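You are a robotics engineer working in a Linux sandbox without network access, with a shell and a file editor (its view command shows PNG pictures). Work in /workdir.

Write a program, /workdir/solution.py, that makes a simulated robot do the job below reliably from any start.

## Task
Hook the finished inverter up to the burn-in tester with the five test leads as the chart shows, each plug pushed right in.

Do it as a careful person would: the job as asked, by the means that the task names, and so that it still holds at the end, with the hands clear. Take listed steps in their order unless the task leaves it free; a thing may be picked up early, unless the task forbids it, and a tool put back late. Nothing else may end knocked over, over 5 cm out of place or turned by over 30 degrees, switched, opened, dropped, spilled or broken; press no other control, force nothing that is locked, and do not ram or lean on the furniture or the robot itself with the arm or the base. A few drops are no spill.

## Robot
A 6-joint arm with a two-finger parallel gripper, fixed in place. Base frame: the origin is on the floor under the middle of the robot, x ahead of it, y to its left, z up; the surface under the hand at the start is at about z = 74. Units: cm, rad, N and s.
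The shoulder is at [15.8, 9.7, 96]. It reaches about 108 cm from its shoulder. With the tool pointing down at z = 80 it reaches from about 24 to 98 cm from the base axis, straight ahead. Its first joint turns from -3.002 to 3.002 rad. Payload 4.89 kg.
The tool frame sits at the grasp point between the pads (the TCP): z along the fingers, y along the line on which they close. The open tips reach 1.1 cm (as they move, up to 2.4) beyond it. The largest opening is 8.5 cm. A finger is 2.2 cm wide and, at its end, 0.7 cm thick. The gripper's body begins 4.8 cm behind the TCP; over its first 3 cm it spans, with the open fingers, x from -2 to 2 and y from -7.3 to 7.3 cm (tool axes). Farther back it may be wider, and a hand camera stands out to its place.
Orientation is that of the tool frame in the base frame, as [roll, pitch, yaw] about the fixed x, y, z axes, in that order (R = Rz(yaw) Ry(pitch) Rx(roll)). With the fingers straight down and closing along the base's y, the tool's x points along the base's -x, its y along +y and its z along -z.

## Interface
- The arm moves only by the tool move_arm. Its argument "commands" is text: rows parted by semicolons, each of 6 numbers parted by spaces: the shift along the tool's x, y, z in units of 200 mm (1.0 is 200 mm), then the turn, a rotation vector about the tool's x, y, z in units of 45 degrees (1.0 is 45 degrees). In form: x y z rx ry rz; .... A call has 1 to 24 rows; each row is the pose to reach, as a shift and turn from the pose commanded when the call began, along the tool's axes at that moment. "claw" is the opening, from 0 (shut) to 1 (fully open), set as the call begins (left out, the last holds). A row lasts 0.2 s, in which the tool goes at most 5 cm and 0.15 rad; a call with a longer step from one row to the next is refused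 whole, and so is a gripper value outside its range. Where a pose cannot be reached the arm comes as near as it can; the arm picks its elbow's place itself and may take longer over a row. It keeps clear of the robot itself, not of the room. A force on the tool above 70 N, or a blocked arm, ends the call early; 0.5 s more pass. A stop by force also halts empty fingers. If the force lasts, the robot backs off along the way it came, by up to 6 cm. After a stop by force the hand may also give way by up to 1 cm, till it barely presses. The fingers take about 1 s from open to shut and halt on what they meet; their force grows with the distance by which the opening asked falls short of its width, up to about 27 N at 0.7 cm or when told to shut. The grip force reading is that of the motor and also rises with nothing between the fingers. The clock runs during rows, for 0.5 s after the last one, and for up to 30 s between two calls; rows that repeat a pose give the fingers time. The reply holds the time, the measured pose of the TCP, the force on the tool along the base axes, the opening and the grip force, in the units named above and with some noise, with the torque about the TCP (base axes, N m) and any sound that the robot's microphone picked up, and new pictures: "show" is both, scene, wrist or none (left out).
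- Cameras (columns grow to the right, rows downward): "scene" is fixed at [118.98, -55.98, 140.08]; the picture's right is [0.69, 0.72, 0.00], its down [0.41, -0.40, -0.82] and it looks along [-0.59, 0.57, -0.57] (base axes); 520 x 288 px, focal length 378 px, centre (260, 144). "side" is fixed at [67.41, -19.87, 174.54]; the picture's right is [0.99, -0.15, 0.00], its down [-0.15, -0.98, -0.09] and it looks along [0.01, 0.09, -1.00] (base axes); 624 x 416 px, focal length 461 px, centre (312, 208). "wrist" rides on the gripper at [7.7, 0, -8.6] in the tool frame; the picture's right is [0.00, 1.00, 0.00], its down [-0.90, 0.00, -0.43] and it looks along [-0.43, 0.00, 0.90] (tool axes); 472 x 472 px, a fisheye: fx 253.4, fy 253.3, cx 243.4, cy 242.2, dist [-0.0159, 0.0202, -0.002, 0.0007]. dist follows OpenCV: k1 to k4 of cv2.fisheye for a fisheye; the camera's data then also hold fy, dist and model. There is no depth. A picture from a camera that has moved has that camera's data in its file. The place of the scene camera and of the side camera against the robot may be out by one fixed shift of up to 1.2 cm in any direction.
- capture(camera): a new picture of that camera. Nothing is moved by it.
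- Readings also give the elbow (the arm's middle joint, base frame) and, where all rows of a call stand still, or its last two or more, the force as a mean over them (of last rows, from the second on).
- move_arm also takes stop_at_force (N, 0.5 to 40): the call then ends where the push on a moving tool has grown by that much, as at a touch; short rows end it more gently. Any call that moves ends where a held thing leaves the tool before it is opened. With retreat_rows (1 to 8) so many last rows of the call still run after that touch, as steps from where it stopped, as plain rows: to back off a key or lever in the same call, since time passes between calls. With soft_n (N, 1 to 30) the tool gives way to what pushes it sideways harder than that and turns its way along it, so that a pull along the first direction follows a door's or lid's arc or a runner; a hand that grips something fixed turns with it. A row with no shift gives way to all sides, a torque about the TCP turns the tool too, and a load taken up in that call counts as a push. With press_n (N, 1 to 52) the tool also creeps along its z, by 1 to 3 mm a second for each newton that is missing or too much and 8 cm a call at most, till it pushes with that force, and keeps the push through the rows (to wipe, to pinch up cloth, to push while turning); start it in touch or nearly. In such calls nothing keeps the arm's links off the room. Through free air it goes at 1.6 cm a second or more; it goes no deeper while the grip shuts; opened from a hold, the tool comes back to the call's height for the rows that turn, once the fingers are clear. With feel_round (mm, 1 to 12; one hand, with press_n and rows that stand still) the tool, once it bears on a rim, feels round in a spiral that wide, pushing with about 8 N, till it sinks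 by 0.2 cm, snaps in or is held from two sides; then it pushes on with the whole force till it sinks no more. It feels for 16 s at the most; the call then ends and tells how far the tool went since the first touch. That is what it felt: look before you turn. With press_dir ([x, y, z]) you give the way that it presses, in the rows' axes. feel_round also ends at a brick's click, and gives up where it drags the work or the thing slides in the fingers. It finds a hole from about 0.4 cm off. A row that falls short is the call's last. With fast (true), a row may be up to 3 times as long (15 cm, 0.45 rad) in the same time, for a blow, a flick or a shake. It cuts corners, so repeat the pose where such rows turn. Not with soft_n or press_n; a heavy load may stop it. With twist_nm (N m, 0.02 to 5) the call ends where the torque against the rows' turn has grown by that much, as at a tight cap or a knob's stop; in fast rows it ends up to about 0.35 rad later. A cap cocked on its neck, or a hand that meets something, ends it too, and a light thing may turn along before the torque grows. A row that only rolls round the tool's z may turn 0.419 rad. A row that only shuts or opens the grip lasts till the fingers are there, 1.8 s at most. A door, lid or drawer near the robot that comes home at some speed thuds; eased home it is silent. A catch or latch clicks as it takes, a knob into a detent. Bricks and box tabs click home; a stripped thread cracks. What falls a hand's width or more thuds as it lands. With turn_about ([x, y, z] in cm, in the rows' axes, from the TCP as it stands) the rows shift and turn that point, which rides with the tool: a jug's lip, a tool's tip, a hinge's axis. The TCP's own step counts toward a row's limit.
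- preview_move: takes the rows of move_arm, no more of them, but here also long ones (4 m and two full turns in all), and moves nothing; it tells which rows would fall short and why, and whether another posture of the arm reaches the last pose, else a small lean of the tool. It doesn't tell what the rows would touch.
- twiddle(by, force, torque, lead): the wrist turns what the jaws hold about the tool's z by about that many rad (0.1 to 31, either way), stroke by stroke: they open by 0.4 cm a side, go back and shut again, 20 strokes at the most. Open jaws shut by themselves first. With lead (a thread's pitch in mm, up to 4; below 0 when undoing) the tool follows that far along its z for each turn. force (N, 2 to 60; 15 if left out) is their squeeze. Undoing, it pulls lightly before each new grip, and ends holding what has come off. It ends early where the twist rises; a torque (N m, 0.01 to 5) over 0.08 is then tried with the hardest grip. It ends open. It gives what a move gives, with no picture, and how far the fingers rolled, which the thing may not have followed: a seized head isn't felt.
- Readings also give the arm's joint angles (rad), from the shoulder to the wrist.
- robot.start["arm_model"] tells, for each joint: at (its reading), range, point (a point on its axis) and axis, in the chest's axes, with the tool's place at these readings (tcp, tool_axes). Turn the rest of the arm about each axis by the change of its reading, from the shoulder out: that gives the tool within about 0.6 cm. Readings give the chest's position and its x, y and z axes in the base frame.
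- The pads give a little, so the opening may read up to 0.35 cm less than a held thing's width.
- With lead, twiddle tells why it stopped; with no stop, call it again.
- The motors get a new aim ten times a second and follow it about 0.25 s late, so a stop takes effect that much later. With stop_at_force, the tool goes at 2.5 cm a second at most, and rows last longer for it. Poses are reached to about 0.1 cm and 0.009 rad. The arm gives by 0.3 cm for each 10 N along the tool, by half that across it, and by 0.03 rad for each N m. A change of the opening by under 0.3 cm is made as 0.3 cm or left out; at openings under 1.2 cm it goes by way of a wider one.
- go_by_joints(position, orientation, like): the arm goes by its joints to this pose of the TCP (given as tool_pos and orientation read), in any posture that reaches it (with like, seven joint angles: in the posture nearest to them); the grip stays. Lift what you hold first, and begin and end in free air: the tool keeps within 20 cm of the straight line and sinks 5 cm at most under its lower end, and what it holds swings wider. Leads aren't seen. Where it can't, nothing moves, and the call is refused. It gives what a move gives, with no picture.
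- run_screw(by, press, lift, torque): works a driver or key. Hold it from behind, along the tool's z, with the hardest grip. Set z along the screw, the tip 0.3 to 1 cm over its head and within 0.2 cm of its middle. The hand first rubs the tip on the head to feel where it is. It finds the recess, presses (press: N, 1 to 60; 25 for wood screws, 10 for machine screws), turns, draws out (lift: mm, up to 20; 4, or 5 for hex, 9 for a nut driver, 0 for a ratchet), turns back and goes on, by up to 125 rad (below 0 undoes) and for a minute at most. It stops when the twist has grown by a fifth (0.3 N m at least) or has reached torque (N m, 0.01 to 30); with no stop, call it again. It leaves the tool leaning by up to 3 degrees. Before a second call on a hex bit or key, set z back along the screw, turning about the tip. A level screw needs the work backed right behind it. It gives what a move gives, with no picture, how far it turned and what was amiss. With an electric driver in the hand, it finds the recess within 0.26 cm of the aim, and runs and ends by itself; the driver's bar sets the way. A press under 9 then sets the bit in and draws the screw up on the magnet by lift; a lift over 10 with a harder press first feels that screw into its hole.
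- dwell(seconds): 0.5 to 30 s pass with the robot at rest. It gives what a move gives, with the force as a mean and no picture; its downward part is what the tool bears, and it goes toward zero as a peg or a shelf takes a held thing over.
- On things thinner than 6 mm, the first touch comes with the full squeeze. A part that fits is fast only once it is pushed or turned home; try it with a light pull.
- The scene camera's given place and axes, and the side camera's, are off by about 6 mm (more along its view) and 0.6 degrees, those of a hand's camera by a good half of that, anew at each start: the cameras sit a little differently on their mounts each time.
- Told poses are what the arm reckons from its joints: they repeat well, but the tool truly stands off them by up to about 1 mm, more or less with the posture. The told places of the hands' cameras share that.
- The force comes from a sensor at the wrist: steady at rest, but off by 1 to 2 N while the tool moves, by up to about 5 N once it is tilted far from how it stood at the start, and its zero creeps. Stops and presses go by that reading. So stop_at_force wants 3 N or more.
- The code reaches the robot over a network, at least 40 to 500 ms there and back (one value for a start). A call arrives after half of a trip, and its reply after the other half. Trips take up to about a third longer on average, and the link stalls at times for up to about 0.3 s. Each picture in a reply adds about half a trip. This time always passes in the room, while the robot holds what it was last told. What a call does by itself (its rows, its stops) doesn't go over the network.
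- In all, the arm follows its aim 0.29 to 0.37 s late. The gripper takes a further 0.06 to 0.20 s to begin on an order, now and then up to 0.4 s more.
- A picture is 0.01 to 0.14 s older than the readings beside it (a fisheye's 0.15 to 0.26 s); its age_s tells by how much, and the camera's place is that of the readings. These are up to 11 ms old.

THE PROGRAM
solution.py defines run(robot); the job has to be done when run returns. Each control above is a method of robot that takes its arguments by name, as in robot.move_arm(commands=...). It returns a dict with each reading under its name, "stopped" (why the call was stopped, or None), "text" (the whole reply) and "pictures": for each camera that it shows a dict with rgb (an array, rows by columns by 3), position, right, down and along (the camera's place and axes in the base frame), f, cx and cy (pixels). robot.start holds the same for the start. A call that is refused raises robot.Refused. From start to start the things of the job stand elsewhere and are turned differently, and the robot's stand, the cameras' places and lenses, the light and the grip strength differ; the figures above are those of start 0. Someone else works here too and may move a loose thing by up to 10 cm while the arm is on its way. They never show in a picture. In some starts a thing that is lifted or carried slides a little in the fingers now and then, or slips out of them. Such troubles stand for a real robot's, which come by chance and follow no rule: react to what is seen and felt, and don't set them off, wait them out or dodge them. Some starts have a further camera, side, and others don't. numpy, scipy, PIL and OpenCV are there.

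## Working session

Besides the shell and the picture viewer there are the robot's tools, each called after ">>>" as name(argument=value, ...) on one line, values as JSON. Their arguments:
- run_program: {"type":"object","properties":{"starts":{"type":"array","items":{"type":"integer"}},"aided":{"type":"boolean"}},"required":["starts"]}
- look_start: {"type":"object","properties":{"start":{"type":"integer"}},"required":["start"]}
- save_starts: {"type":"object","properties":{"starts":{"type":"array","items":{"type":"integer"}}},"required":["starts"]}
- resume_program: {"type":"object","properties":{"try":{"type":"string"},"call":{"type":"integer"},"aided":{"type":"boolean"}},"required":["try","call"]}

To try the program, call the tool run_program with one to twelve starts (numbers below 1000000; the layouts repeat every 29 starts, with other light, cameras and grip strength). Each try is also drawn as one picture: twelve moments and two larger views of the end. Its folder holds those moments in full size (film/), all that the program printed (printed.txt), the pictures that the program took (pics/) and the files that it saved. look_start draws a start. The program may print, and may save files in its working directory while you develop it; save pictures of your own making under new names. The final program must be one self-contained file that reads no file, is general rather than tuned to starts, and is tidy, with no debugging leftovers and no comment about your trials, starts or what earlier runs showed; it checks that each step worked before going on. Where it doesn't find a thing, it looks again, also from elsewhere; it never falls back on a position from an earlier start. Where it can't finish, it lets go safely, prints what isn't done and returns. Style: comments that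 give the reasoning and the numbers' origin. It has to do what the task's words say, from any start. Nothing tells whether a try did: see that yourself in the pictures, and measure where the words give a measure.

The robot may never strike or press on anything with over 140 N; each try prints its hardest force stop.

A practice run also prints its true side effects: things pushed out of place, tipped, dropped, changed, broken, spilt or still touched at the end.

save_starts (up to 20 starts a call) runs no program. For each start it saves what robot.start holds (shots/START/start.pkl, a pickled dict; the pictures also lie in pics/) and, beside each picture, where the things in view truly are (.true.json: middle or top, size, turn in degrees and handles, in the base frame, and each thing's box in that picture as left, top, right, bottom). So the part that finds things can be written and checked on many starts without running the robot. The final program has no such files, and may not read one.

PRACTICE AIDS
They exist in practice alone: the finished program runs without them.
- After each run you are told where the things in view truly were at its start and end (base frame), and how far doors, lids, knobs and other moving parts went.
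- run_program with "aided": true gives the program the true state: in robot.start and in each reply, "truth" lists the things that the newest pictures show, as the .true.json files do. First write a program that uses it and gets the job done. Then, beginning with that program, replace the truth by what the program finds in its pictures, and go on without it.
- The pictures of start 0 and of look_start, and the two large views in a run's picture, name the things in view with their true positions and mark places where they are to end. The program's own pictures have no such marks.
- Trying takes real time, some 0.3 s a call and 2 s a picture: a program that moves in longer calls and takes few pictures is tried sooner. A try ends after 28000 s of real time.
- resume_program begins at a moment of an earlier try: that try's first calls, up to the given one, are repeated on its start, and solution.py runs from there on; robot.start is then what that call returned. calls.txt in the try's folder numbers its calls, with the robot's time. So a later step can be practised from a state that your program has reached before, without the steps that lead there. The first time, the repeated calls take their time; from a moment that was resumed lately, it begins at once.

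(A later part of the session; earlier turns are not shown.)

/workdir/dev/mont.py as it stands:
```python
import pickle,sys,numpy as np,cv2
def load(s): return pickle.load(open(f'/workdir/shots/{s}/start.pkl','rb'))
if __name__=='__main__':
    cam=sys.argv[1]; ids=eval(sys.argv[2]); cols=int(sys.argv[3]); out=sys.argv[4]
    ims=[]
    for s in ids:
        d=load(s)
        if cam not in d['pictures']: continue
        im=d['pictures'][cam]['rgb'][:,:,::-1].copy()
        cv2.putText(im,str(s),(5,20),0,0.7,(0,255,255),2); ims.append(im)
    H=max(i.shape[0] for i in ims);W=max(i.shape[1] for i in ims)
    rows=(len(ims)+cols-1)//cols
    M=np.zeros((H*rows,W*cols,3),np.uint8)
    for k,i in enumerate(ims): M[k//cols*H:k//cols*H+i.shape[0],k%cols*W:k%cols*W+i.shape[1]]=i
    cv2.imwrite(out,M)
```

View /workdir/view/a.png

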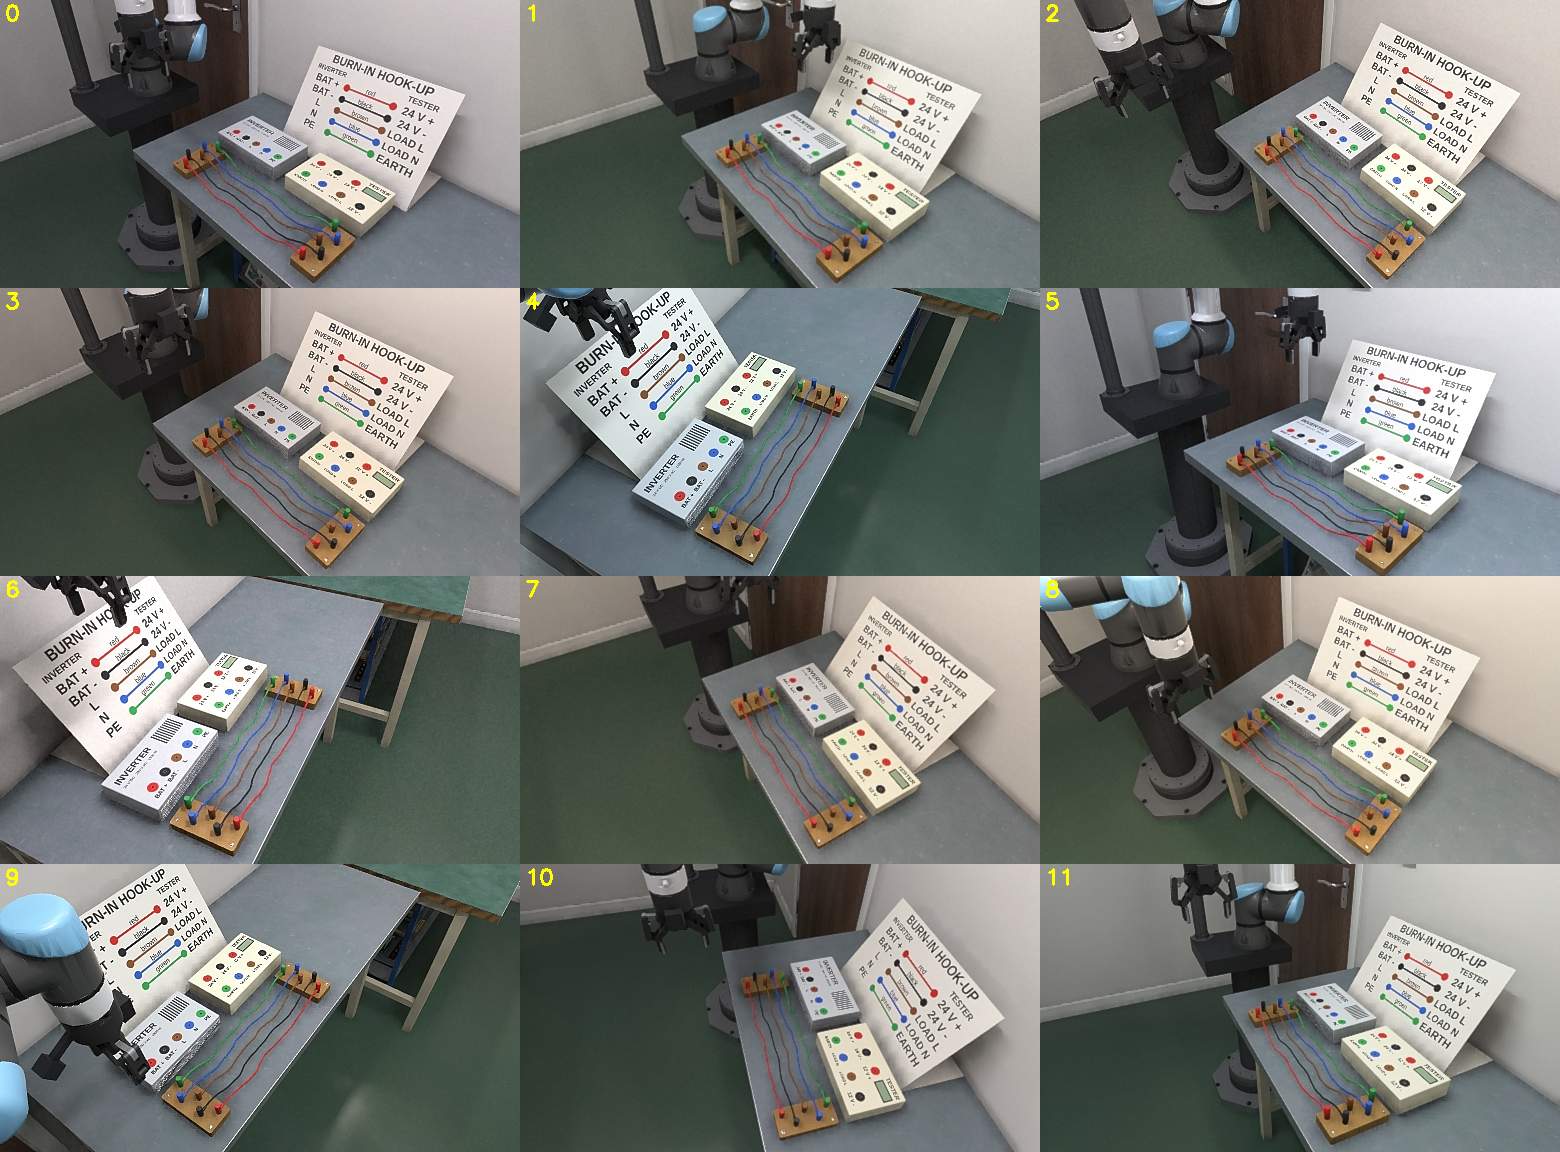

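View /workdir/view/b.png

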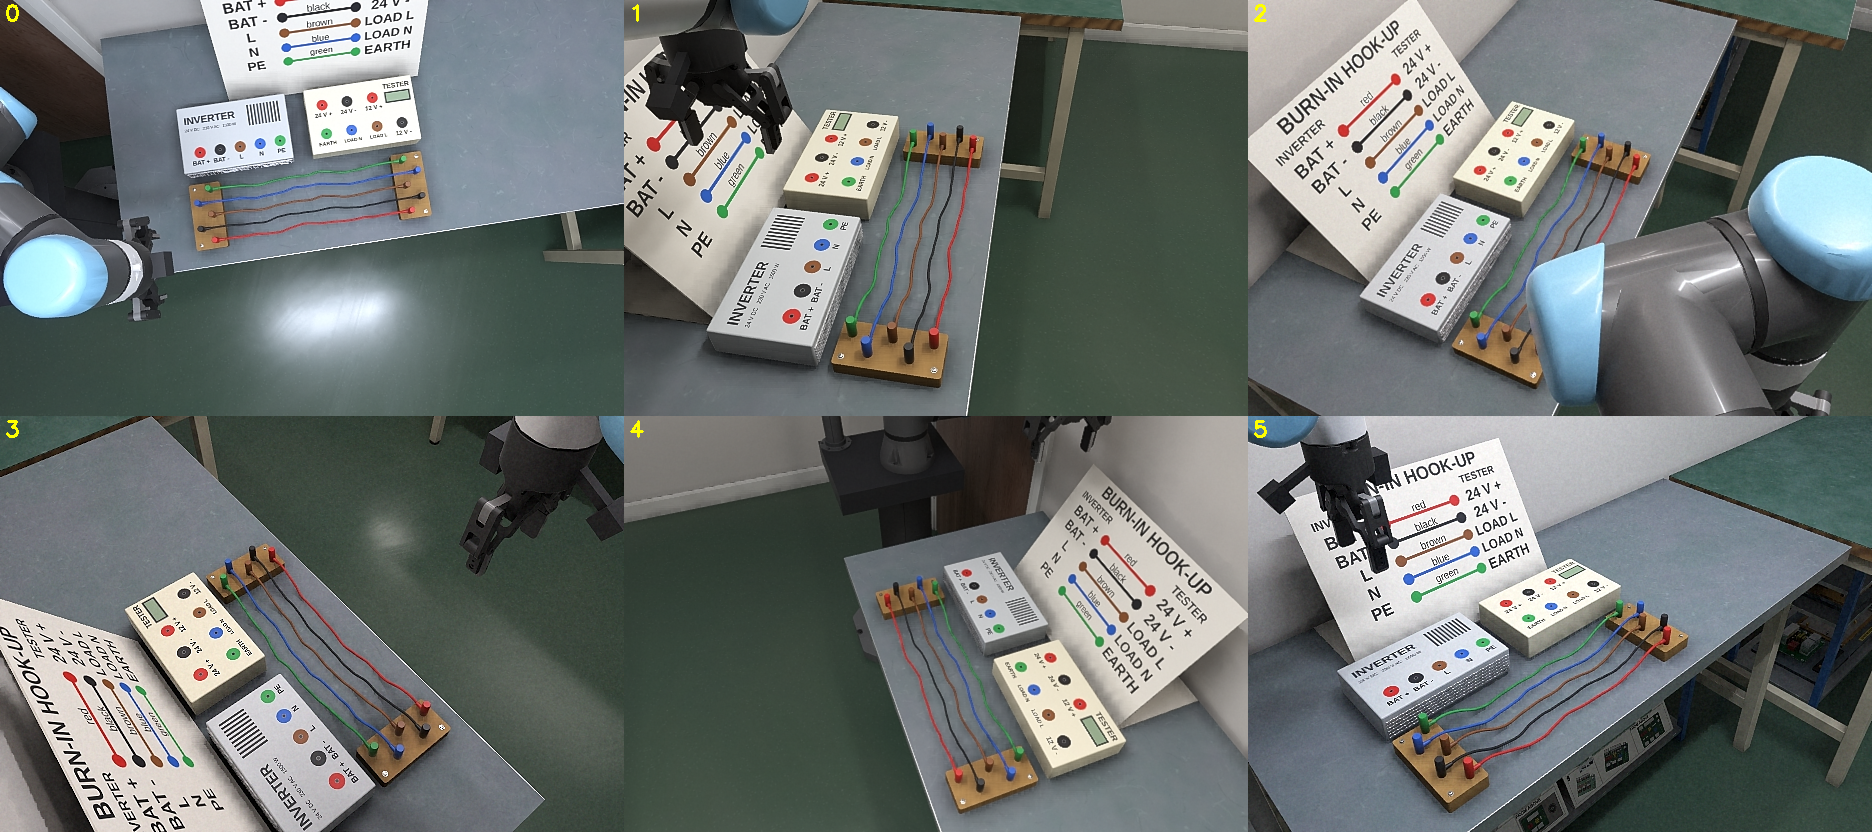

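```bash
cd /workdir && python3 dev/mont.py scene "range(12,30)" 3 view/a.png;
python3 - <<'E'
import sys,json; sys.path.insert(0,'dev')
from mont import *
for s in range(40):
    d=load(s)
    th=[]
    for c in d['pictures']:
        for t in json.load(open(f'shots/{s}/pics/000_{c}.true.json'))['things']:
            if (t['name'],t['centre']) not in [(u['name'],u['centre']) for u in th]: th.append(t)
    print(s,[(t['name'][:3],t['centre'][:2],t['yaw']) for t in th if t['name'] in('red plug','green plug')], [(t['name'],t['centre'],t.get('yaw'),t.get('size'),t.get('tilt')) for t in th if 'plug' not in t['name'] and 'lead' not in t['name']], d['arm_model']['point'][1], d['joint angles'])
E
python3 - <<'E'
import cv2
im=cv2.imread('/workdir/shots/0/pics/000_side.png')
cv2.imwrite('/workdir/view/b.png',cv2.resize(im[0:270,160:450],None,fx=5,fy=5,interpolation=cv2.INTER_CUBIC))
print(cv2.__version__)
E
```

```text
0 [('red', [48.5, -14.8], 0.0), ('red', [89.5, -14.8], 180.0), ('gre', [48.5, -4.0], 0.0), ('gre', [89.5, -4.0], 180.0)] [('finished inverter', [55.5, 6.6, 76.6], 0.0, [23.0, 14.0, 5.2], 0)] [15.78, 9.73, 0.0] [-0.787, -0.183, 0.0, 2.04, 1.859, 1.571, -0.787]
1 [('red', [48.5, -19.8], 0.0), ('red', [89.5, -19.8], 180.0), ('gre', [48.5, -9.0], 0.0), ('gre', [89.5, -9.0], 180.0)] [('finished inverter', [55.5, 1.6, 76.6], 0.0, [23.0, 14.0, 5.2], 0)] [8.49, 13.57, 0.0] [-0.182, 0.033, 0.0, 1.887, 1.918, 1.571, -0.182]
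2 [('red', [58.5, -4.8], 0.0), ('red', [99.5, -4.8], 180.0), ('gre', [58.5, 6.0], 0.0), ('gre', [99.5, 6.0], 180.0)] [] [16.37, 9.11, 0.0] [-0.85, 0.035, 0.0, 1.819, 1.854, 1.571, -0.85]
3 [('red', [53.5, -14.8], 0.0), ('red', [94.5, -14.8], 180.0), ('gre', [53.5, -4.0], 0.0), ('gre', [94.5, -4.0], 180.0)] [('finished inverter', [60.5, 6.6, 76.6], 0.0, [23.0, 14.0, 5.2], 0)] [14.38, 10.96, 0.0] [-0.653, 0.051, 0.0, 1.634, 1.686, 1.571, -0.653]
4 [('red', [53.5, -19.8], 0.0), ('red', [94.5, -19.8], 180.0), ('gre', [53.5, -9.0], 0.0), ('gre', [94.5, -9.0], 180.0)] [('hook-up chart', [74.0, 19.0, 87.3], 0.0, [42.0, 19.3, 26.5], 0)] [6.6, 13.79, 0.0] [-0.044, 0.11, 0.0, 1.553, 1.663, 1.571, -0.042]
5 [('red', [53.5, -9.8], 0.0), ('red', [94.5, -9.8], 180.0), ('gre', [53.5, 1.0], 0.0), ('gre', [94.5, 1.0], 180.0)] [('finished inverter', [60.5, 11.6, 76.6], 0.0, [23.0, 14.0, 5.2], 0)] [6.44, 13.79, 0.0] [-0.031, 0.035, 0.0, 1.883, 1.918, 1.571, -0.031]
6 [('red', [48.5, -9.8], 0.0), ('red', [89.5, -9.8], 180.0), ('gre', [48.5, 1.0], 0.0), ('gre', [89.5, 1.0], 180.0)] [('hook-up chart', [69.0, 29.0, 87.3], 0.0, [42.0, 19.3, 26.5], 0)] [4.32, 13.7, 0.0] [0.122, 0.12, 0.0, 1.564, 1.682, 1.571, 0.122]
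7 [('red', [58.5, -9.8], 0.0), ('red', [99.5, -9.8], 180.0), ('gre', [58.5, 1.0], 0.0), ('gre', [99.5, 1.0], 180.0)] [('finished inverter', [65.5, 11.6, 76.6], 0.0, [23.0, 14.0, 5.2], 0)] [10.21, 13.14, 0.0] [-0.311, -0.012, 0.0, 1.731, 1.717, 1.571, -0.309]
8 [('red', [53.5, 0.2], 0.0), ('red', [94.5, 0.2], 180.0), ('gre', [53.5, 11.0], 0.0), ('gre', [94.5, 11.0], 180.0)] [('finished inverter', [60.5, 21.6, 76.6], 0.0, [23.0, 14.0, 5.2], 0)] [12.17, 12.34, 0.0] [-0.464, 0.073, 0.0, 1.868, 1.941, 1.571, -0.464]
9 [('red', [58.5, -14.8], 0.0), ('red', [99.5, -14.8], 180.0), ('gre', [58.5, -4.0], 0.0), ('gre', [99.5, -4.0], 180.0)] [('finished inverter', [65.5, 6.6, 76.6], 0.0, [23.0, 14.0, 5.2], 0)] [11.69, 12.57, 0.0] [-0.426, -0.138, 0.0, 2.07, 1.932, 1.571, -0.426]
10 [('red', [53.5, -4.8], 0.0), ('red', [94.5, -4.8], 180.0), ('gre', [53.5, 6.0], 0.0), ('gre', [94.5, 6.0], 180.0)] [('finished inverter', [60.5, 16.6, 76.6], 0.0, [23.0, 14.0, 5.2], 0)] [13.56, 11.55, 0.0] [-0.579, 0.192, 0.0, 1.698, 1.89, 1.571, -0.579]
11 [('red', [53.5, -14.8], 0.0), ('red', [94.5, -14.8], 180.0), ('gre', [53.5, -4.0], 0.0), ('gre', [94.5, -4.0], 180.0)] [('finished inverter', [60.5, 6.6, 76.6], 0.0, [23.0, 14.0, 5.2], 0)] [15.44, 10.06, 0.0] [-0.754, 0.058, 0.0, 1.693, 1.751, 1.573, -0.752]
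12 [('red', [53.5, -19.8], 0.0), ('red', [94.5, -19.8], 180.0), ('gre', [53.5, -9.0], 0.0), ('gre', [94.5, -9.0], 180.0)] [('finished inverter', [60.5, 1.6, 76.6], 0.0, [23.0, 14.0, 5.2], 0)] [14.03, 11.22, 0.0] [-0.621, -0.103, 0.0, 2.028, 1.927, 1.571, -0.621]
13 [('red', [53.5, -9.8], 0.0), ('red', [94.5, -9.8], 180.0), ('gre', [53.5, 1.0], 0.0), ('gre', [94.5, 1.0], 180.0)] [] [15.1, 10.37, 0.0] [-0.721, 0.173, 0.0, 1.546, 1.719, 1.571, -0.719]
14 [('red', [48.5, -9.8], 0.0), ('red', [89.5, -9.8], 180.0), ('gre', [48.5, 1.0], 0.0), ('gre', [89.5, 1.0], 180.0)] [] [19.21, 3.99, 0.0] [-1.278, -0.281, 0.0, 1.929, 1.648, 1.571, -1.279]
15 [('red', [58.5, -9.8], 0.0), ('red', [99.5, -9.8], 180.0), ('gre', [58.5, 1.0], 0.0), ('gre', [99.5, 1.0], 180.0)] [('finished inverter', [65.5, 11.6, 76.6], 0.0, [23.0, 14.0, 5.2], 0)] [14.24, 11.07, 0.0] [-0.639, -0.133, 0.0, 1.941, 1.808, 1.571, -0.641]
16 [('red', [53.5, 0.2], 0.0), ('red', [94.5, 0.2], 180.0), ('gre', [53.5, 11.0], 0.0), ('gre', [94.5, 11.0], 180.0)] [('finished inverter', [60.5, 21.6, 76.6], 0.0, [23.0, 14.0, 5.2], 0)] [8.19, 13.63, 0.0] [-0.159, 0.012, 0.0, 1.834, 1.847, 1.571, -0.159]
17 [('red', [58.5, -14.8], 0.0), ('red', [99.5, -14.8], 180.0), ('gre', [58.5, -4.0], 0.0), ('gre', [99.5, -4.0], 180.0)] [] [16.06, 9.45, 0.0] [-0.817, 0.211, 0.0, 1.674, 1.885, 1.571, -0.817]
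18 [('red', [53.5, -4.8], 0.0), ('red', [94.5, -4.8], 180.0), ('gre', [53.5, 6.0], 0.0), ('gre', [94.5, 6.0], 180.0)] [('finished inverter', [60.5, 16.6, 76.6], 0.0, [23.0, 14.0, 5.2], 0)] [12.72, 12.05, 0.0] [-0.51, 0.01, 0.0, 1.66, 1.67, 1.571, -0.51]
19 [('red', [53.5, -9.8], 0.0), ('red', [94.5, -9.8], 180.0), ('gre', [53.5, 1.0], 0.0), ('gre', [94.5, 1.0], 180.0)] [('finished inverter', [60.5, 11.6, 76.6], 0.0, [23.0, 14.0, 5.2], 0)] [7.53, 13.71, 0.0] [-0.112, -0.012, 0.0, 1.726, 1.714, 1.571, -0.11]
20 [('red', [48.5, -9.8], 0.0), ('red', [89.5, -9.8], 180.0), ('gre', [48.5, 1.0], 0.0), ('gre', [89.5, 1.0], 180.0)] [('finished inverter', [55.5, 11.6, 76.6], 0.0, [23.0, 14.0, 5.2], 0)] [10.44, 13.07, 0.0] [-0.328, -0.002, 0.0, 1.784, 1.784, 1.571, -0.328]
21 [('red', [58.5, -9.8], 0.0), ('red', [99.5, -9.8], 180.0), ('gre', [58.5, 1.0], 0.0), ('gre', [99.5, 1.0], 180.0)] [] [15.36, 10.14, 0.0] [-0.745, -0.037, 0.0, 1.899, 1.862, 1.573, -0.745]
22 [('red', [53.5, 0.2], 0.0), ('red', [94.5, 0.2], 180.0), ('gre', [53.5, 11.0], 0.0), ('gre', [94.5, 11.0], 180.0)] [] [17.54, 7.57, 0.0] [-0.99, 0.168, 0.0, 1.674, 1.841, 1.571, -0.991]
23 [('red', [58.5, -14.8], 0.0), ('red', [99.5, -14.8], 180.0), ('gre', [58.5, -4.0], 0.0), ('gre', [99.5, -4.0], 180.0)] [('door lever', [18.9, 37.2, 102.1], None, None, None)] [2.81, 13.43, 0.0] [0.234, -0.26, 0.0, 1.885, 1.628, 1.571, 0.234]
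24 [('red', [53.5, -4.8], 0.0), ('red', [94.5, -4.8], 180.0), ('gre', [53.5, 6.0], 0.0), ('gre', [94.5, 6.0], 180.0)] [('finished inverter', [60.5, 16.6, 76.6], 0.0, [23.0, 14.0, 5.2], 0)] [5.83, 13.8, 0.0] [0.012, 0.031, 0.0, 1.869, 1.904, 1.569, 0.012]
25 [('red', [58.5, -9.8], 0.0), ('red', [99.5, -9.8], 180.0), ('gre', [58.5, 1.0], 0.0), ('gre', [99.5, 1.0], 180.0)] [('door lever', [18.9, 42.2, 102.1], None, None, None)] [0.91, 12.83, 0.0] [0.377, -0.126, 0.0, 1.929, 1.803, 1.571, 0.377]
26 [('red', [53.5, 0.2], 0.0), ('red', [94.5, 0.2], 180.0), ('gre', [53.5, 11.0], 0.0), ('gre', [94.5, 11.0], 180.0)] [('finished inverter', [60.5, 21.6, 76.6], 0.0, [23.0, 14.0, 5.2], 0)] [6.25, 13.8, 0.0] [-0.019, 0.066, 0.0, 1.709, 1.775, 1.571, -0.017]
27 [('red', [58.5, -14.8], 0.0), ('red', [99.5, -14.8], 180.0), ('gre', [58.5, -4.0], 0.0), ('gre', [99.5, -4.0], 180.0)] [('door lever', [18.9, 37.2, 102.1], None, None, None)] [0.37, 12.6, 0.0] [0.421, -0.41, 0.0, 2.143, 1.735, 1.573, 0.419]
28 [('red', [53.5, -4.8], 0.0), ('red', [94.5, -4.8], 180.0), ('gre', [53.5, 6.0], 0.0), ('gre', [94.5, 6.0], 180.0)] [('finished inverter', [60.5, 16.6, 76.6], 0.0, [23.0, 14.0, 5.2], 0)] [14.07, 11.19, 0.0] [-0.625, -0.003, 0.0, 1.848, 1.845, 1.571, -0.625]
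29 [('red', [48.5, -14.8], 0.0), ('red', [89.5, -14.8], 180.0), ('gre', [48.5, -4.0], 0.0), ('gre', [89.5, -4.0], 180.0)] [] [16.44, 9.02, 0.0] [-0.859, 0.166, 0.0, 1.637, 1.803, 1.569, -0.859]
30 [('red', [48.5, -19.8], 0.0), ('red', [89.5, -19.8], 180.0), ('gre', [48.5, -9.0], 0.0), ('gre', [89.5, -9.0], 180.0)] [('hook-up chart', [69.0, 19.0, 87.3], 0.0, [42.0, 19.3, 26.5], 0)] [4.84, 13.75, 0.0] [0.084, 0.056, 0.0, 1.628, 1.686, 1.571, 0.084]
31 [('red', [58.5, -4.8], 0.0), ('red', [99.5, -4.8], 180.0), ('gre', [58.5, 6.0], 0.0), ('gre', [99.5, 6.0], 180.0)] [('door lever', [18.9, 47.2, 102.1], None, None, None)] [-0.95, 11.92, 0.0] [0.529, -0.15, 0.0, 2.025, 1.874, 1.571, 0.529]
32 [('red', [53.5, -14.8], 0.0), ('red', [94.5, -14.8], 180.0), ('gre', [53.5, -4.0], 0.0), ('gre', [94.5, -4.0], 180.0)] [('hook-up chart', [74.0, 24.0, 87.3], 0.0, [42.0, 19.3, 26.5], 0)] [4.07, 13.66, 0.0] [0.14, 0.016, 0.0, 1.806, 1.824, 1.571, 0.141]
33 [('red', [53.5, -19.8], 0.0), ('red', [94.5, -19.8], 180.0), ('gre', [53.5, -9.0], 0.0), ('gre', [94.5, -9.0], 180.0)] [] [18.81, 5.12, 0.0] [-1.19, -0.105, 0.0, 1.981, 1.874, 1.571, -1.192]
34 [('red', [53.5, -9.8], 0.0), ('red', [94.5, -9.8], 180.0), ('gre', [53.5, 1.0], 0.0), ('gre', [94.5, 1.0], 180.0)] [('finished inverter', [60.5, 11.6, 76.6], 0.0, [23.0, 14.0, 5.2], 0)] [5.83, 13.8, 0.0] [0.012, -0.017, 0.0, 1.841, 1.824, 1.571, 0.012]
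35 [('red', [48.5, -9.8], 0.0), ('red', [89.5, -9.8], 180.0), ('gre', [48.5, 1.0], 0.0), ('gre', [89.5, 1.0], 180.0)] [('finished inverter', [55.5, 11.6, 76.6], 0.0, [23.0, 14.0, 5.2], 0)] [10.13, 13.17, 0.0] [-0.304, 0.115, 0.0, 1.724, 1.84, 1.571, -0.304]
36 [('red', [58.5, -9.8], 0.0), ('red', [99.5, -9.8], 180.0), ('gre', [58.5, 1.0], 0.0), ('gre', [99.5, 1.0], 180.0)] [('finished inverter', [65.5, 11.6, 76.6], 0.0, [23.0, 14.0, 5.2], 0)] [14.85, 10.59, 0.0] [-0.696, 0.047, 0.0, 1.812, 1.857, 1.573, -0.695]
37 [('red', [53.5, 0.2], 0.0), ('red', [94.5, 0.2], 180.0), ('gre', [53.5, 11.0], 0.0), ('gre', [94.5, 11.0], 180.0)] [('light switch rocker', [50.0, 48.3, 119.3], None, None, None)] [-0.09, 12.38, 0.0] [0.457, -0.197, 0.0, 2.07, 1.873, 1.571, 0.457]
38 [('red', [58.5, -14.8], 0.0), ('red', [99.5, -14.8], 180.0), ('gre', [58.5, -4.0], 0.0), ('gre', [99.5, -4.0], 180.0)] [] [15.01, 10.45, 0.0] [-0.712, -0.271, 0.0, 1.894, 1.623, 1.571, -0.712]
39 [('red', [53.5, -4.8], 0.0), ('red', [94.5, -4.8], 180.0), ('gre', [53.5, 6.0], 0.0), ('gre', [94.5, 6.0], 180.0)] [] [16.7, 8.71, 0.0] [-0.887, -0.031, 0.0, 1.883, 1.852, 1.571, -0.887]
4.12.0
```

View /workdir/view/a.png

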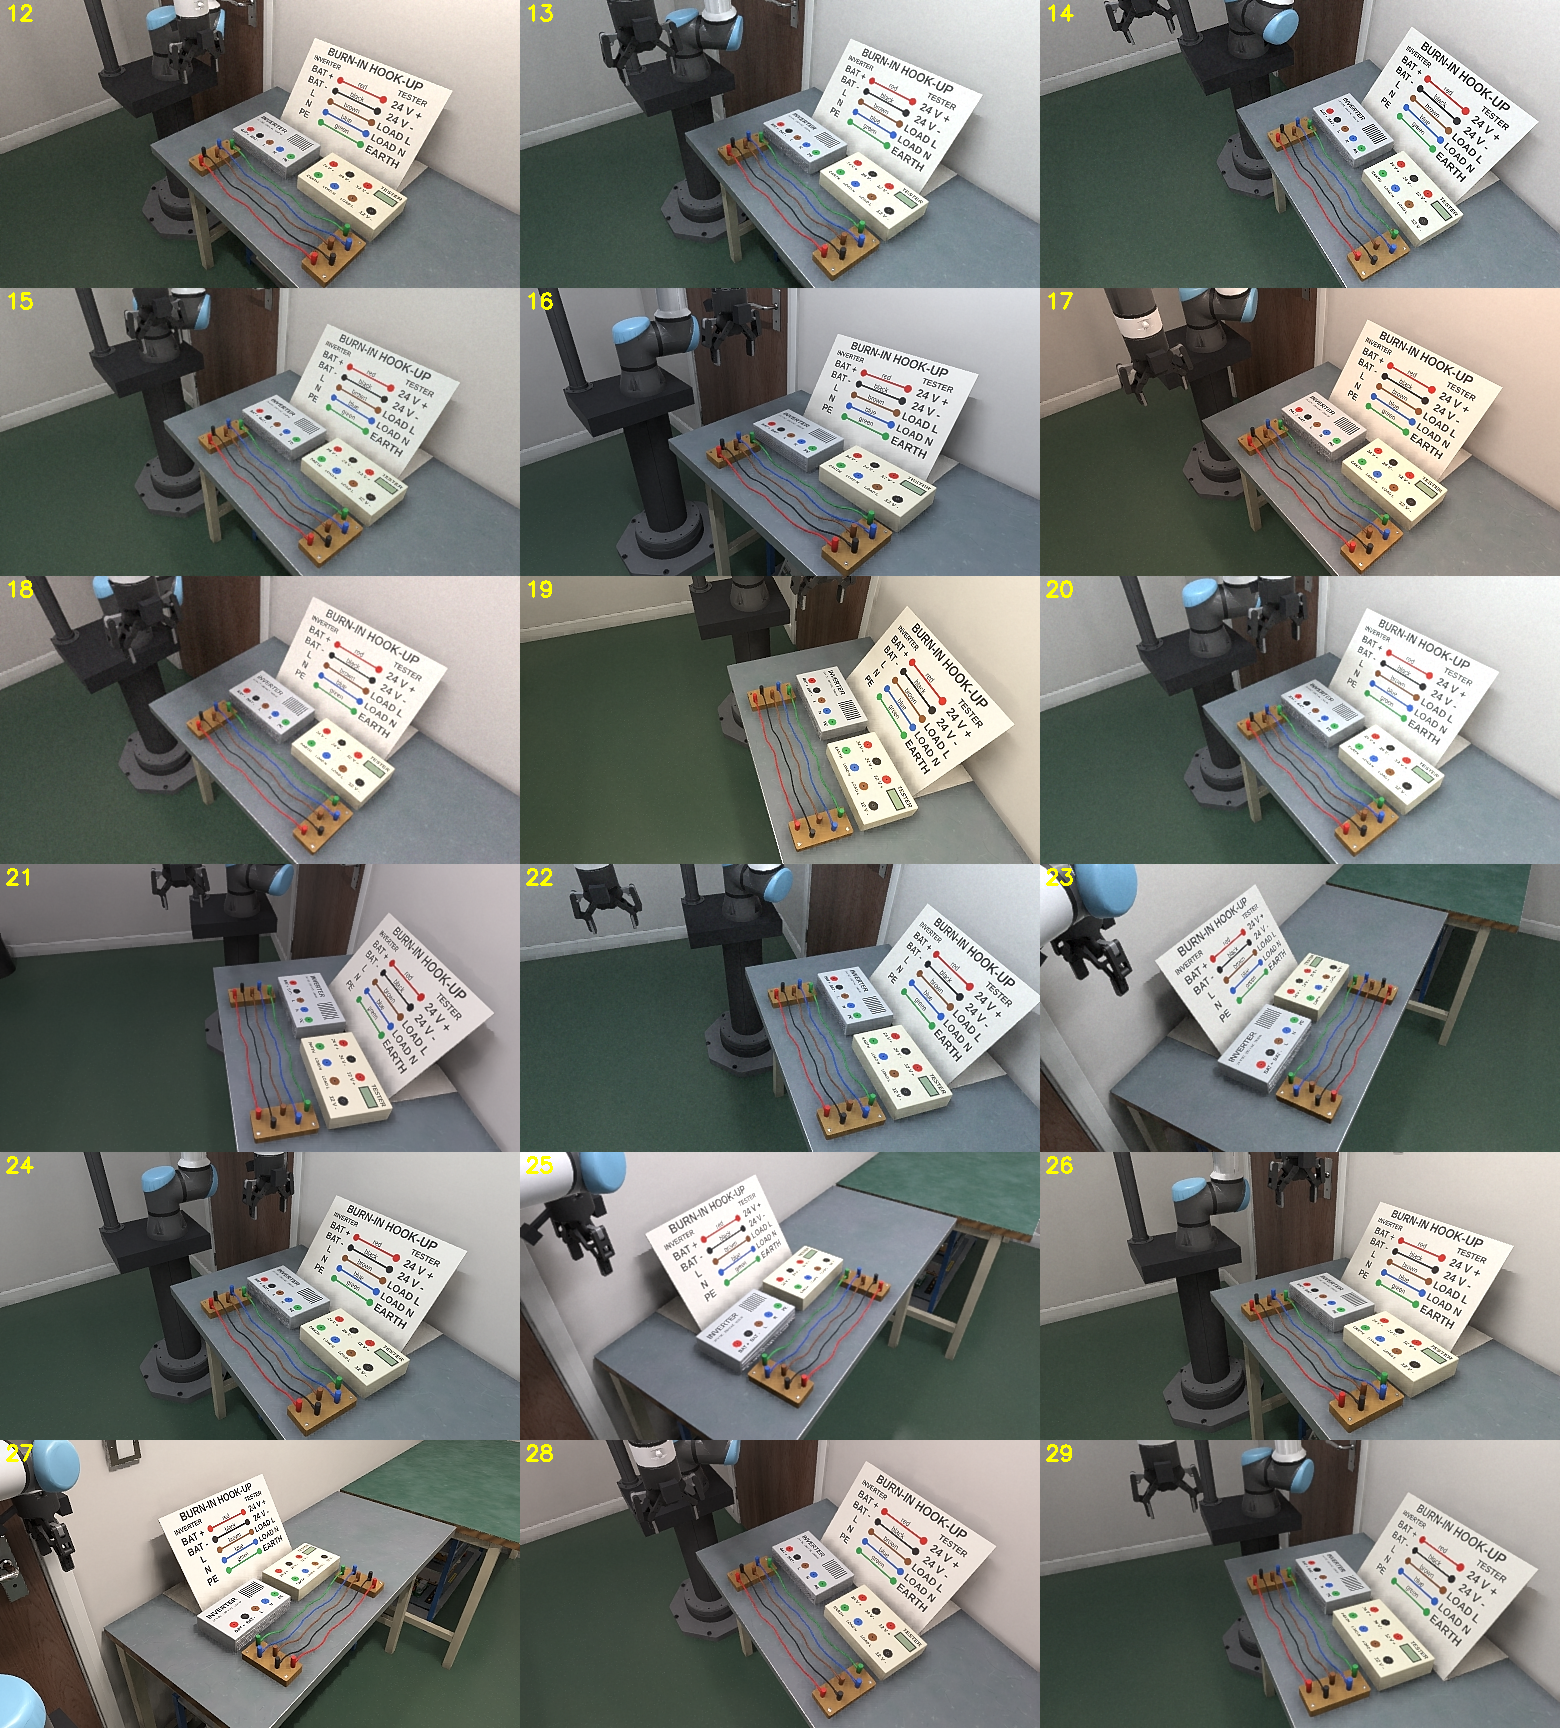

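View /workdir/view/b.png

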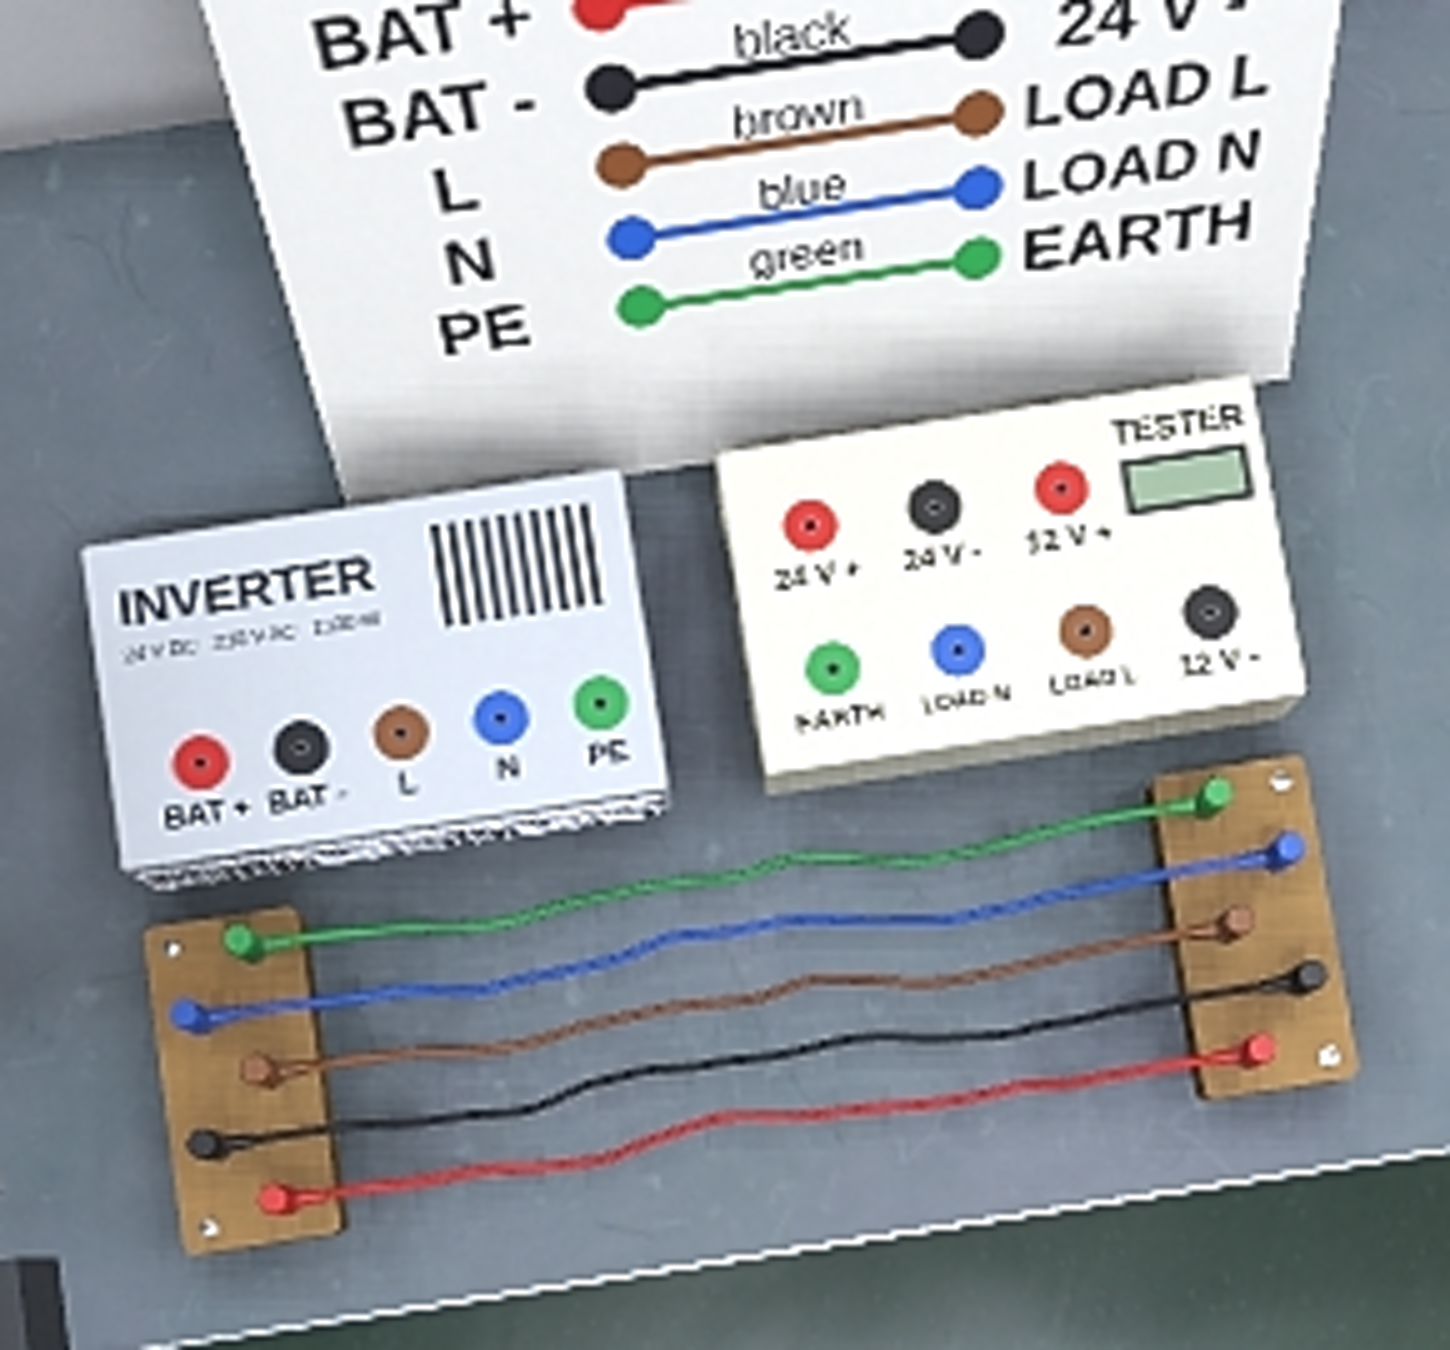

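```bash
cd /workdir && cat > dev/lib0.py <<'E'
import numpy as np, pickle, math, cv2
from scipy.spatial.transform import Rotation as Rot
DOWN=np.diag([-1.,1,-1])
def ori(yaw=0,tilt=0):
    return Rot.from_euler('z',yaw,degrees=True).as_matrix()@Rot.from_euler('y',-tilt,degrees=True).as_matrix()@DOWN
class Arm:
    def __init__(s,robot):
        s.r=robot; s.log=[]; s.take(robot.start)
    def take(s,rep,tag=''):
        s.rep=rep; s.p=np.array(rep['tool_pos'],float); s.R=Rot.from_euler('xyz',rep['orientation']).as_matrix()
        s.log.append((tag,rep))
        print(len(s.log)-1,tag,'t',rep['time'],rep['tool_pos'],rep['orientation'],'F',rep['ft_force'],'T',rep['ft_torque'],'gap',rep['finger_gap'],rep['gripper_force'],rep['stopped'])
        return rep
    def rows(s,p,R,step=4.5):
        d=s.R.T@(np.array(p,float)-s.p); rv=Rot.from_matrix(s.R.T@R).as_rotvec()
        n=max(1,math.ceil(max(np.linalg.norm(d)/step,np.linalg.norm(rv)/0.14)))
        return [np.r_[d*k/n/20,rv*k/n/(np.pi/4)] for k in range(1,n+1)]
    def send(s,rows,tag='',**kw):
        return s.take(s.r.move_arm(commands=';'.join(' '.join('%.5f'%v for v in r) for r in rows),**kw),tag)
    def go(s,p,R=None,step=4.5,hold=0,tag='',**kw):
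        R=s.R if R is None else R
        rows=s.rows(p,R,step)
        while len(rows)+hold>24:
            s.send(rows[:20]); rows=s.rows(p,R,step)
        return s.send(rows+[rows[-1]]*hold,tag,**kw)
    def save(s):
        pickle.dump(s.log,open('log.pkl','wb'))
E
cat dev/lib0.py > solution.py; cat >> solution.py <<'E'
def run(robot):
    a=Arm(robot)
    try:
        a.go([60,-5,112],ori(0,0),hold=2,show='wrist'); print(a.rep['text']); print(a.rep.keys())
        a.go([70,-5,105],ori(0,0),hold=2,show='wrist')
        a.go([70,2,100],ori(90,0),hold=2,show='wrist')
        a.go([58,4,88],ori(90,0),hold=2,show='wrist')
        a.go([80,6,88],ori(90,0),hold=2,show='wrist')
        a.go([80,6,88],ori(0,0),hold=2,show='wrist')
        a.go([48.5,-4,90],ori(0,0),hold=2,show='wrist',claw=0.3)
        a.go([48.5,-4,83],ori(0,0),hold=2,show='wrist')
        a.go([48.5,-4,79],ori(0,0),hold=2,show='both',stop_at_force=5)
        a.go(a.p,hold=3,claw=0,show='wrist'); print(a.rep['text'])
        for k in range(6):
            a.go(a.p+[0,0,0.5],hold=2,show='wrist' if k==5 else 'none')
        print(a.rep['text'])
        a.go(a.p+[0,0,5],hold=2,show='both')
        a.go([63,3.5,87],ori(-90,0),hold=2,show='both')
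        a.take(robot.capture(camera='side'))
    finally:
        a.save()
E
```

```text
(no output)
```

>>> run_program(starts=[0], aided=true)

```text
start 0: the program crashed; ended at 38 s after 19 calls; force stops 0; side effects: bt green inverter plug is still touched; picture: runs/003_start0/film.png
truly, at the start (base frame, cm): red test lead middle [69.0, -14.7, 75.1]; red plug middle [48.5, -14.8, 76.9], turned 0.0 degrees; red plug middle [89.5, -14.8, 76.9], turned 180.0 degrees; black test lead middle [69.0, -12.0, 75.0]; black plug middle [45.9, -12.1, 76.9], turned 0.0 degrees; black plug middle [92.1, -12.1, 76.9], turned 180.0 degrees; brown test lead middle [69.0, -9.3, 75.1]; brown plug middle [48.5, -9.4, 76.9], turned 0.0 degrees; brown plug middle [89.5, -9.4, 76.9], turned 180.0 degrees; blue test lead middle [69.0, -6.6, 75.0]; blue plug middle [45.9, -6.7, 76.9], turned 0.0 degrees; blue plug middle [92.1, -6.7, 76.9], turned 180.0 degrees; green test lead middle [69.0, -3.9, 75.1]; green plug middle [48.5, -4.0, 76.9], turned 0.0 degrees; green plug middle [89.5, -4.0, 76.9], turned 180.0 degrees; finished inverter middle [55.5, 6.6, 76.6], turned 0.0 degrees
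truly, at the end (base frame, cm): red test lead middle [69.0, -14.7, 75.1]; red plug middle [48.5, -14.8, 76.9], turned 0.0 degrees; red plug middle [89.5, -14.8, 76.9], turned 180.0 degrees; black test lead middle [69.0, -12.0, 75.0]; black plug middle [45.9, -12.1, 76.9], turned 0.0 degrees; black plug middle [92.1, -12.1, 76.9], turned 180.0 degrees; brown test lead middle [69.0, -9.3, 75.1]; brown plug middle [48.5, -9.4, 76.9], turned 0.0 degrees; brown plug middle [89.5, -9.4, 76.9], turned 180.0 degrees; blue test lead middle [69.0, -6.6, 75.0]; blue plug middle [45.9, -6.7, 76.9], turned 0.0 degrees; blue plug middle [92.1, -6.7, 76.9], turned 180.0 degrees; green test lead middle [71.1, -4.0, 77.4]; green plug middle [63.0, 3.6, 84.9], turned -90.0 degrees; green plug middle [89.5, -4.0, 76.9], turned 180.0 degrees; finished inverter middle [55.5, 6.6, 76.6], turned 0.0 degrees
38, 0.001, 3.141] F [-0.1, 0.1, 0.3] T [-0.07, -0.03, 0.0] gap 1.23 26.7 None
time: 24.4
tool_pos: [48.54, -3.98, 79.0]
orientation: [3.138, 0.001, 3.141]
ft_force: [-0.1, 0.1, 0.3]
mean force: [-0.06, 0.18, 0.39]
ft_torque: [-0.07, -0.03, 0.0]
finger_gap: 1.23
gripper_force: 26.7
joint angles: [-0.415, 0.257, 0.0, 2.358, 2.615, 1.566, -0.415]
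elbow: [16.18, -3.69, 137.13]
joints allow a turn about the tool's z of: [3.316, -2.618]
chest position: [-0.03, -0.01, 95.99]
chest axes: [[1.0, 0.0, 0.0], [0.0, 1.0, 0.0], [0.0, 0.0, 1.0]]
11  t 25.7 [48.53, -4.0, 79.48] [3.138, 0.001, 3.141] F [0.3, 0.2, -0.4] T [-0.04, 0.03, 0.0] gap 1.23 26.6 None
12  t 27.1 [48.51, -3.99, 79.98] [3.138, 0.001, 3.141] F [0.4, -0.3, -0.7] T [0.03, 0.05, 0.0] gap 1.23 26.3 None
13  t 28.4 [48.52, -3.99, 80.51] [3.138, 0.001, 3.141] F [0.2, -0.1, -0.7] T [-0.01, 0.01, -0.01] gap 1.23 26.8 None
14  t 29.7 [48.53, -3.97, 81.02] [3.138, 0.001, 3.141] F [0.2, -0.1, -0.7] T [0.0, 0.02, -0.02] gap 1.23 27.3 None
15  t 31.0 [48.53, -4.0, 81.5] [3.138, 0.001, 3.141] F [0.8, 0.1, -0.7] T [-0.02, 0.09, -0.01] gap 1.23 26.9 None
16  t 32.3 [48.53, -4.01, 81.98] [3.138, 0.001, 3.141] F [0.7, 0.2, -1.3] T [-0.02, 0.07, -0.01] gap 1.23 27.1 None
time: 32.3
tool_pos: [48.53, -4.01, 81.98]
orientation: [3.138, 0.001, 3.141]
ft_force: [0.7, 0.2, -1.3]
mean force: [0.5, 0.06, -1.11]
ft_torque: [-0.02, 0.07, -0.01]
finger_gap: 1.23
gripper_force: 27.1
joint angles: [-0.415, 0.176, 0.0, 2.335, 2.512, 1.566, -0.415]
elbow: [13.11, -2.41, 137.8]
joints allow a turn about the tool's z of: [3.316, -2.618]
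chest position: [-0.03, -0.01, 95.99]
chest axes: [[1.0, 0.0, 0.0], [0.0, 1.0, 0.0], [0.0, 0.0, 1.0]]
17  t 33.9 [48.54, -3.99, 86.96] [3.138, 0.001, 3.141] F [0.7, -0.2, -1.0] T [0.03, 0.05, -0.01] gap 1.23 26.2 None
18  t 37.5 [63.01, 3.54, 87.05] [3.136, 0.0, 1.574] F [-0.5, -0.1, 0.2] T [0.01, -0.07, -0.01] gap 1.23 27.4 None
Traceback (most recent call last):
  File "solution.py", line 46, in run
    a.take(robot.capture(camera='side'))
    ~~~~~~^^^^^^^^^^^^^^^^^^^^^^^^^^^^^^
  File "solution.py", line 10, in take
    s.rep=rep; s.p=np.array(rep['tool_pos'],float); s.R=Rot.from_euler('xyz',rep['orientation']).as_matrix()
                            ~~~^^^^^^^^^^^^
KeyError: 'tool_pos'
```

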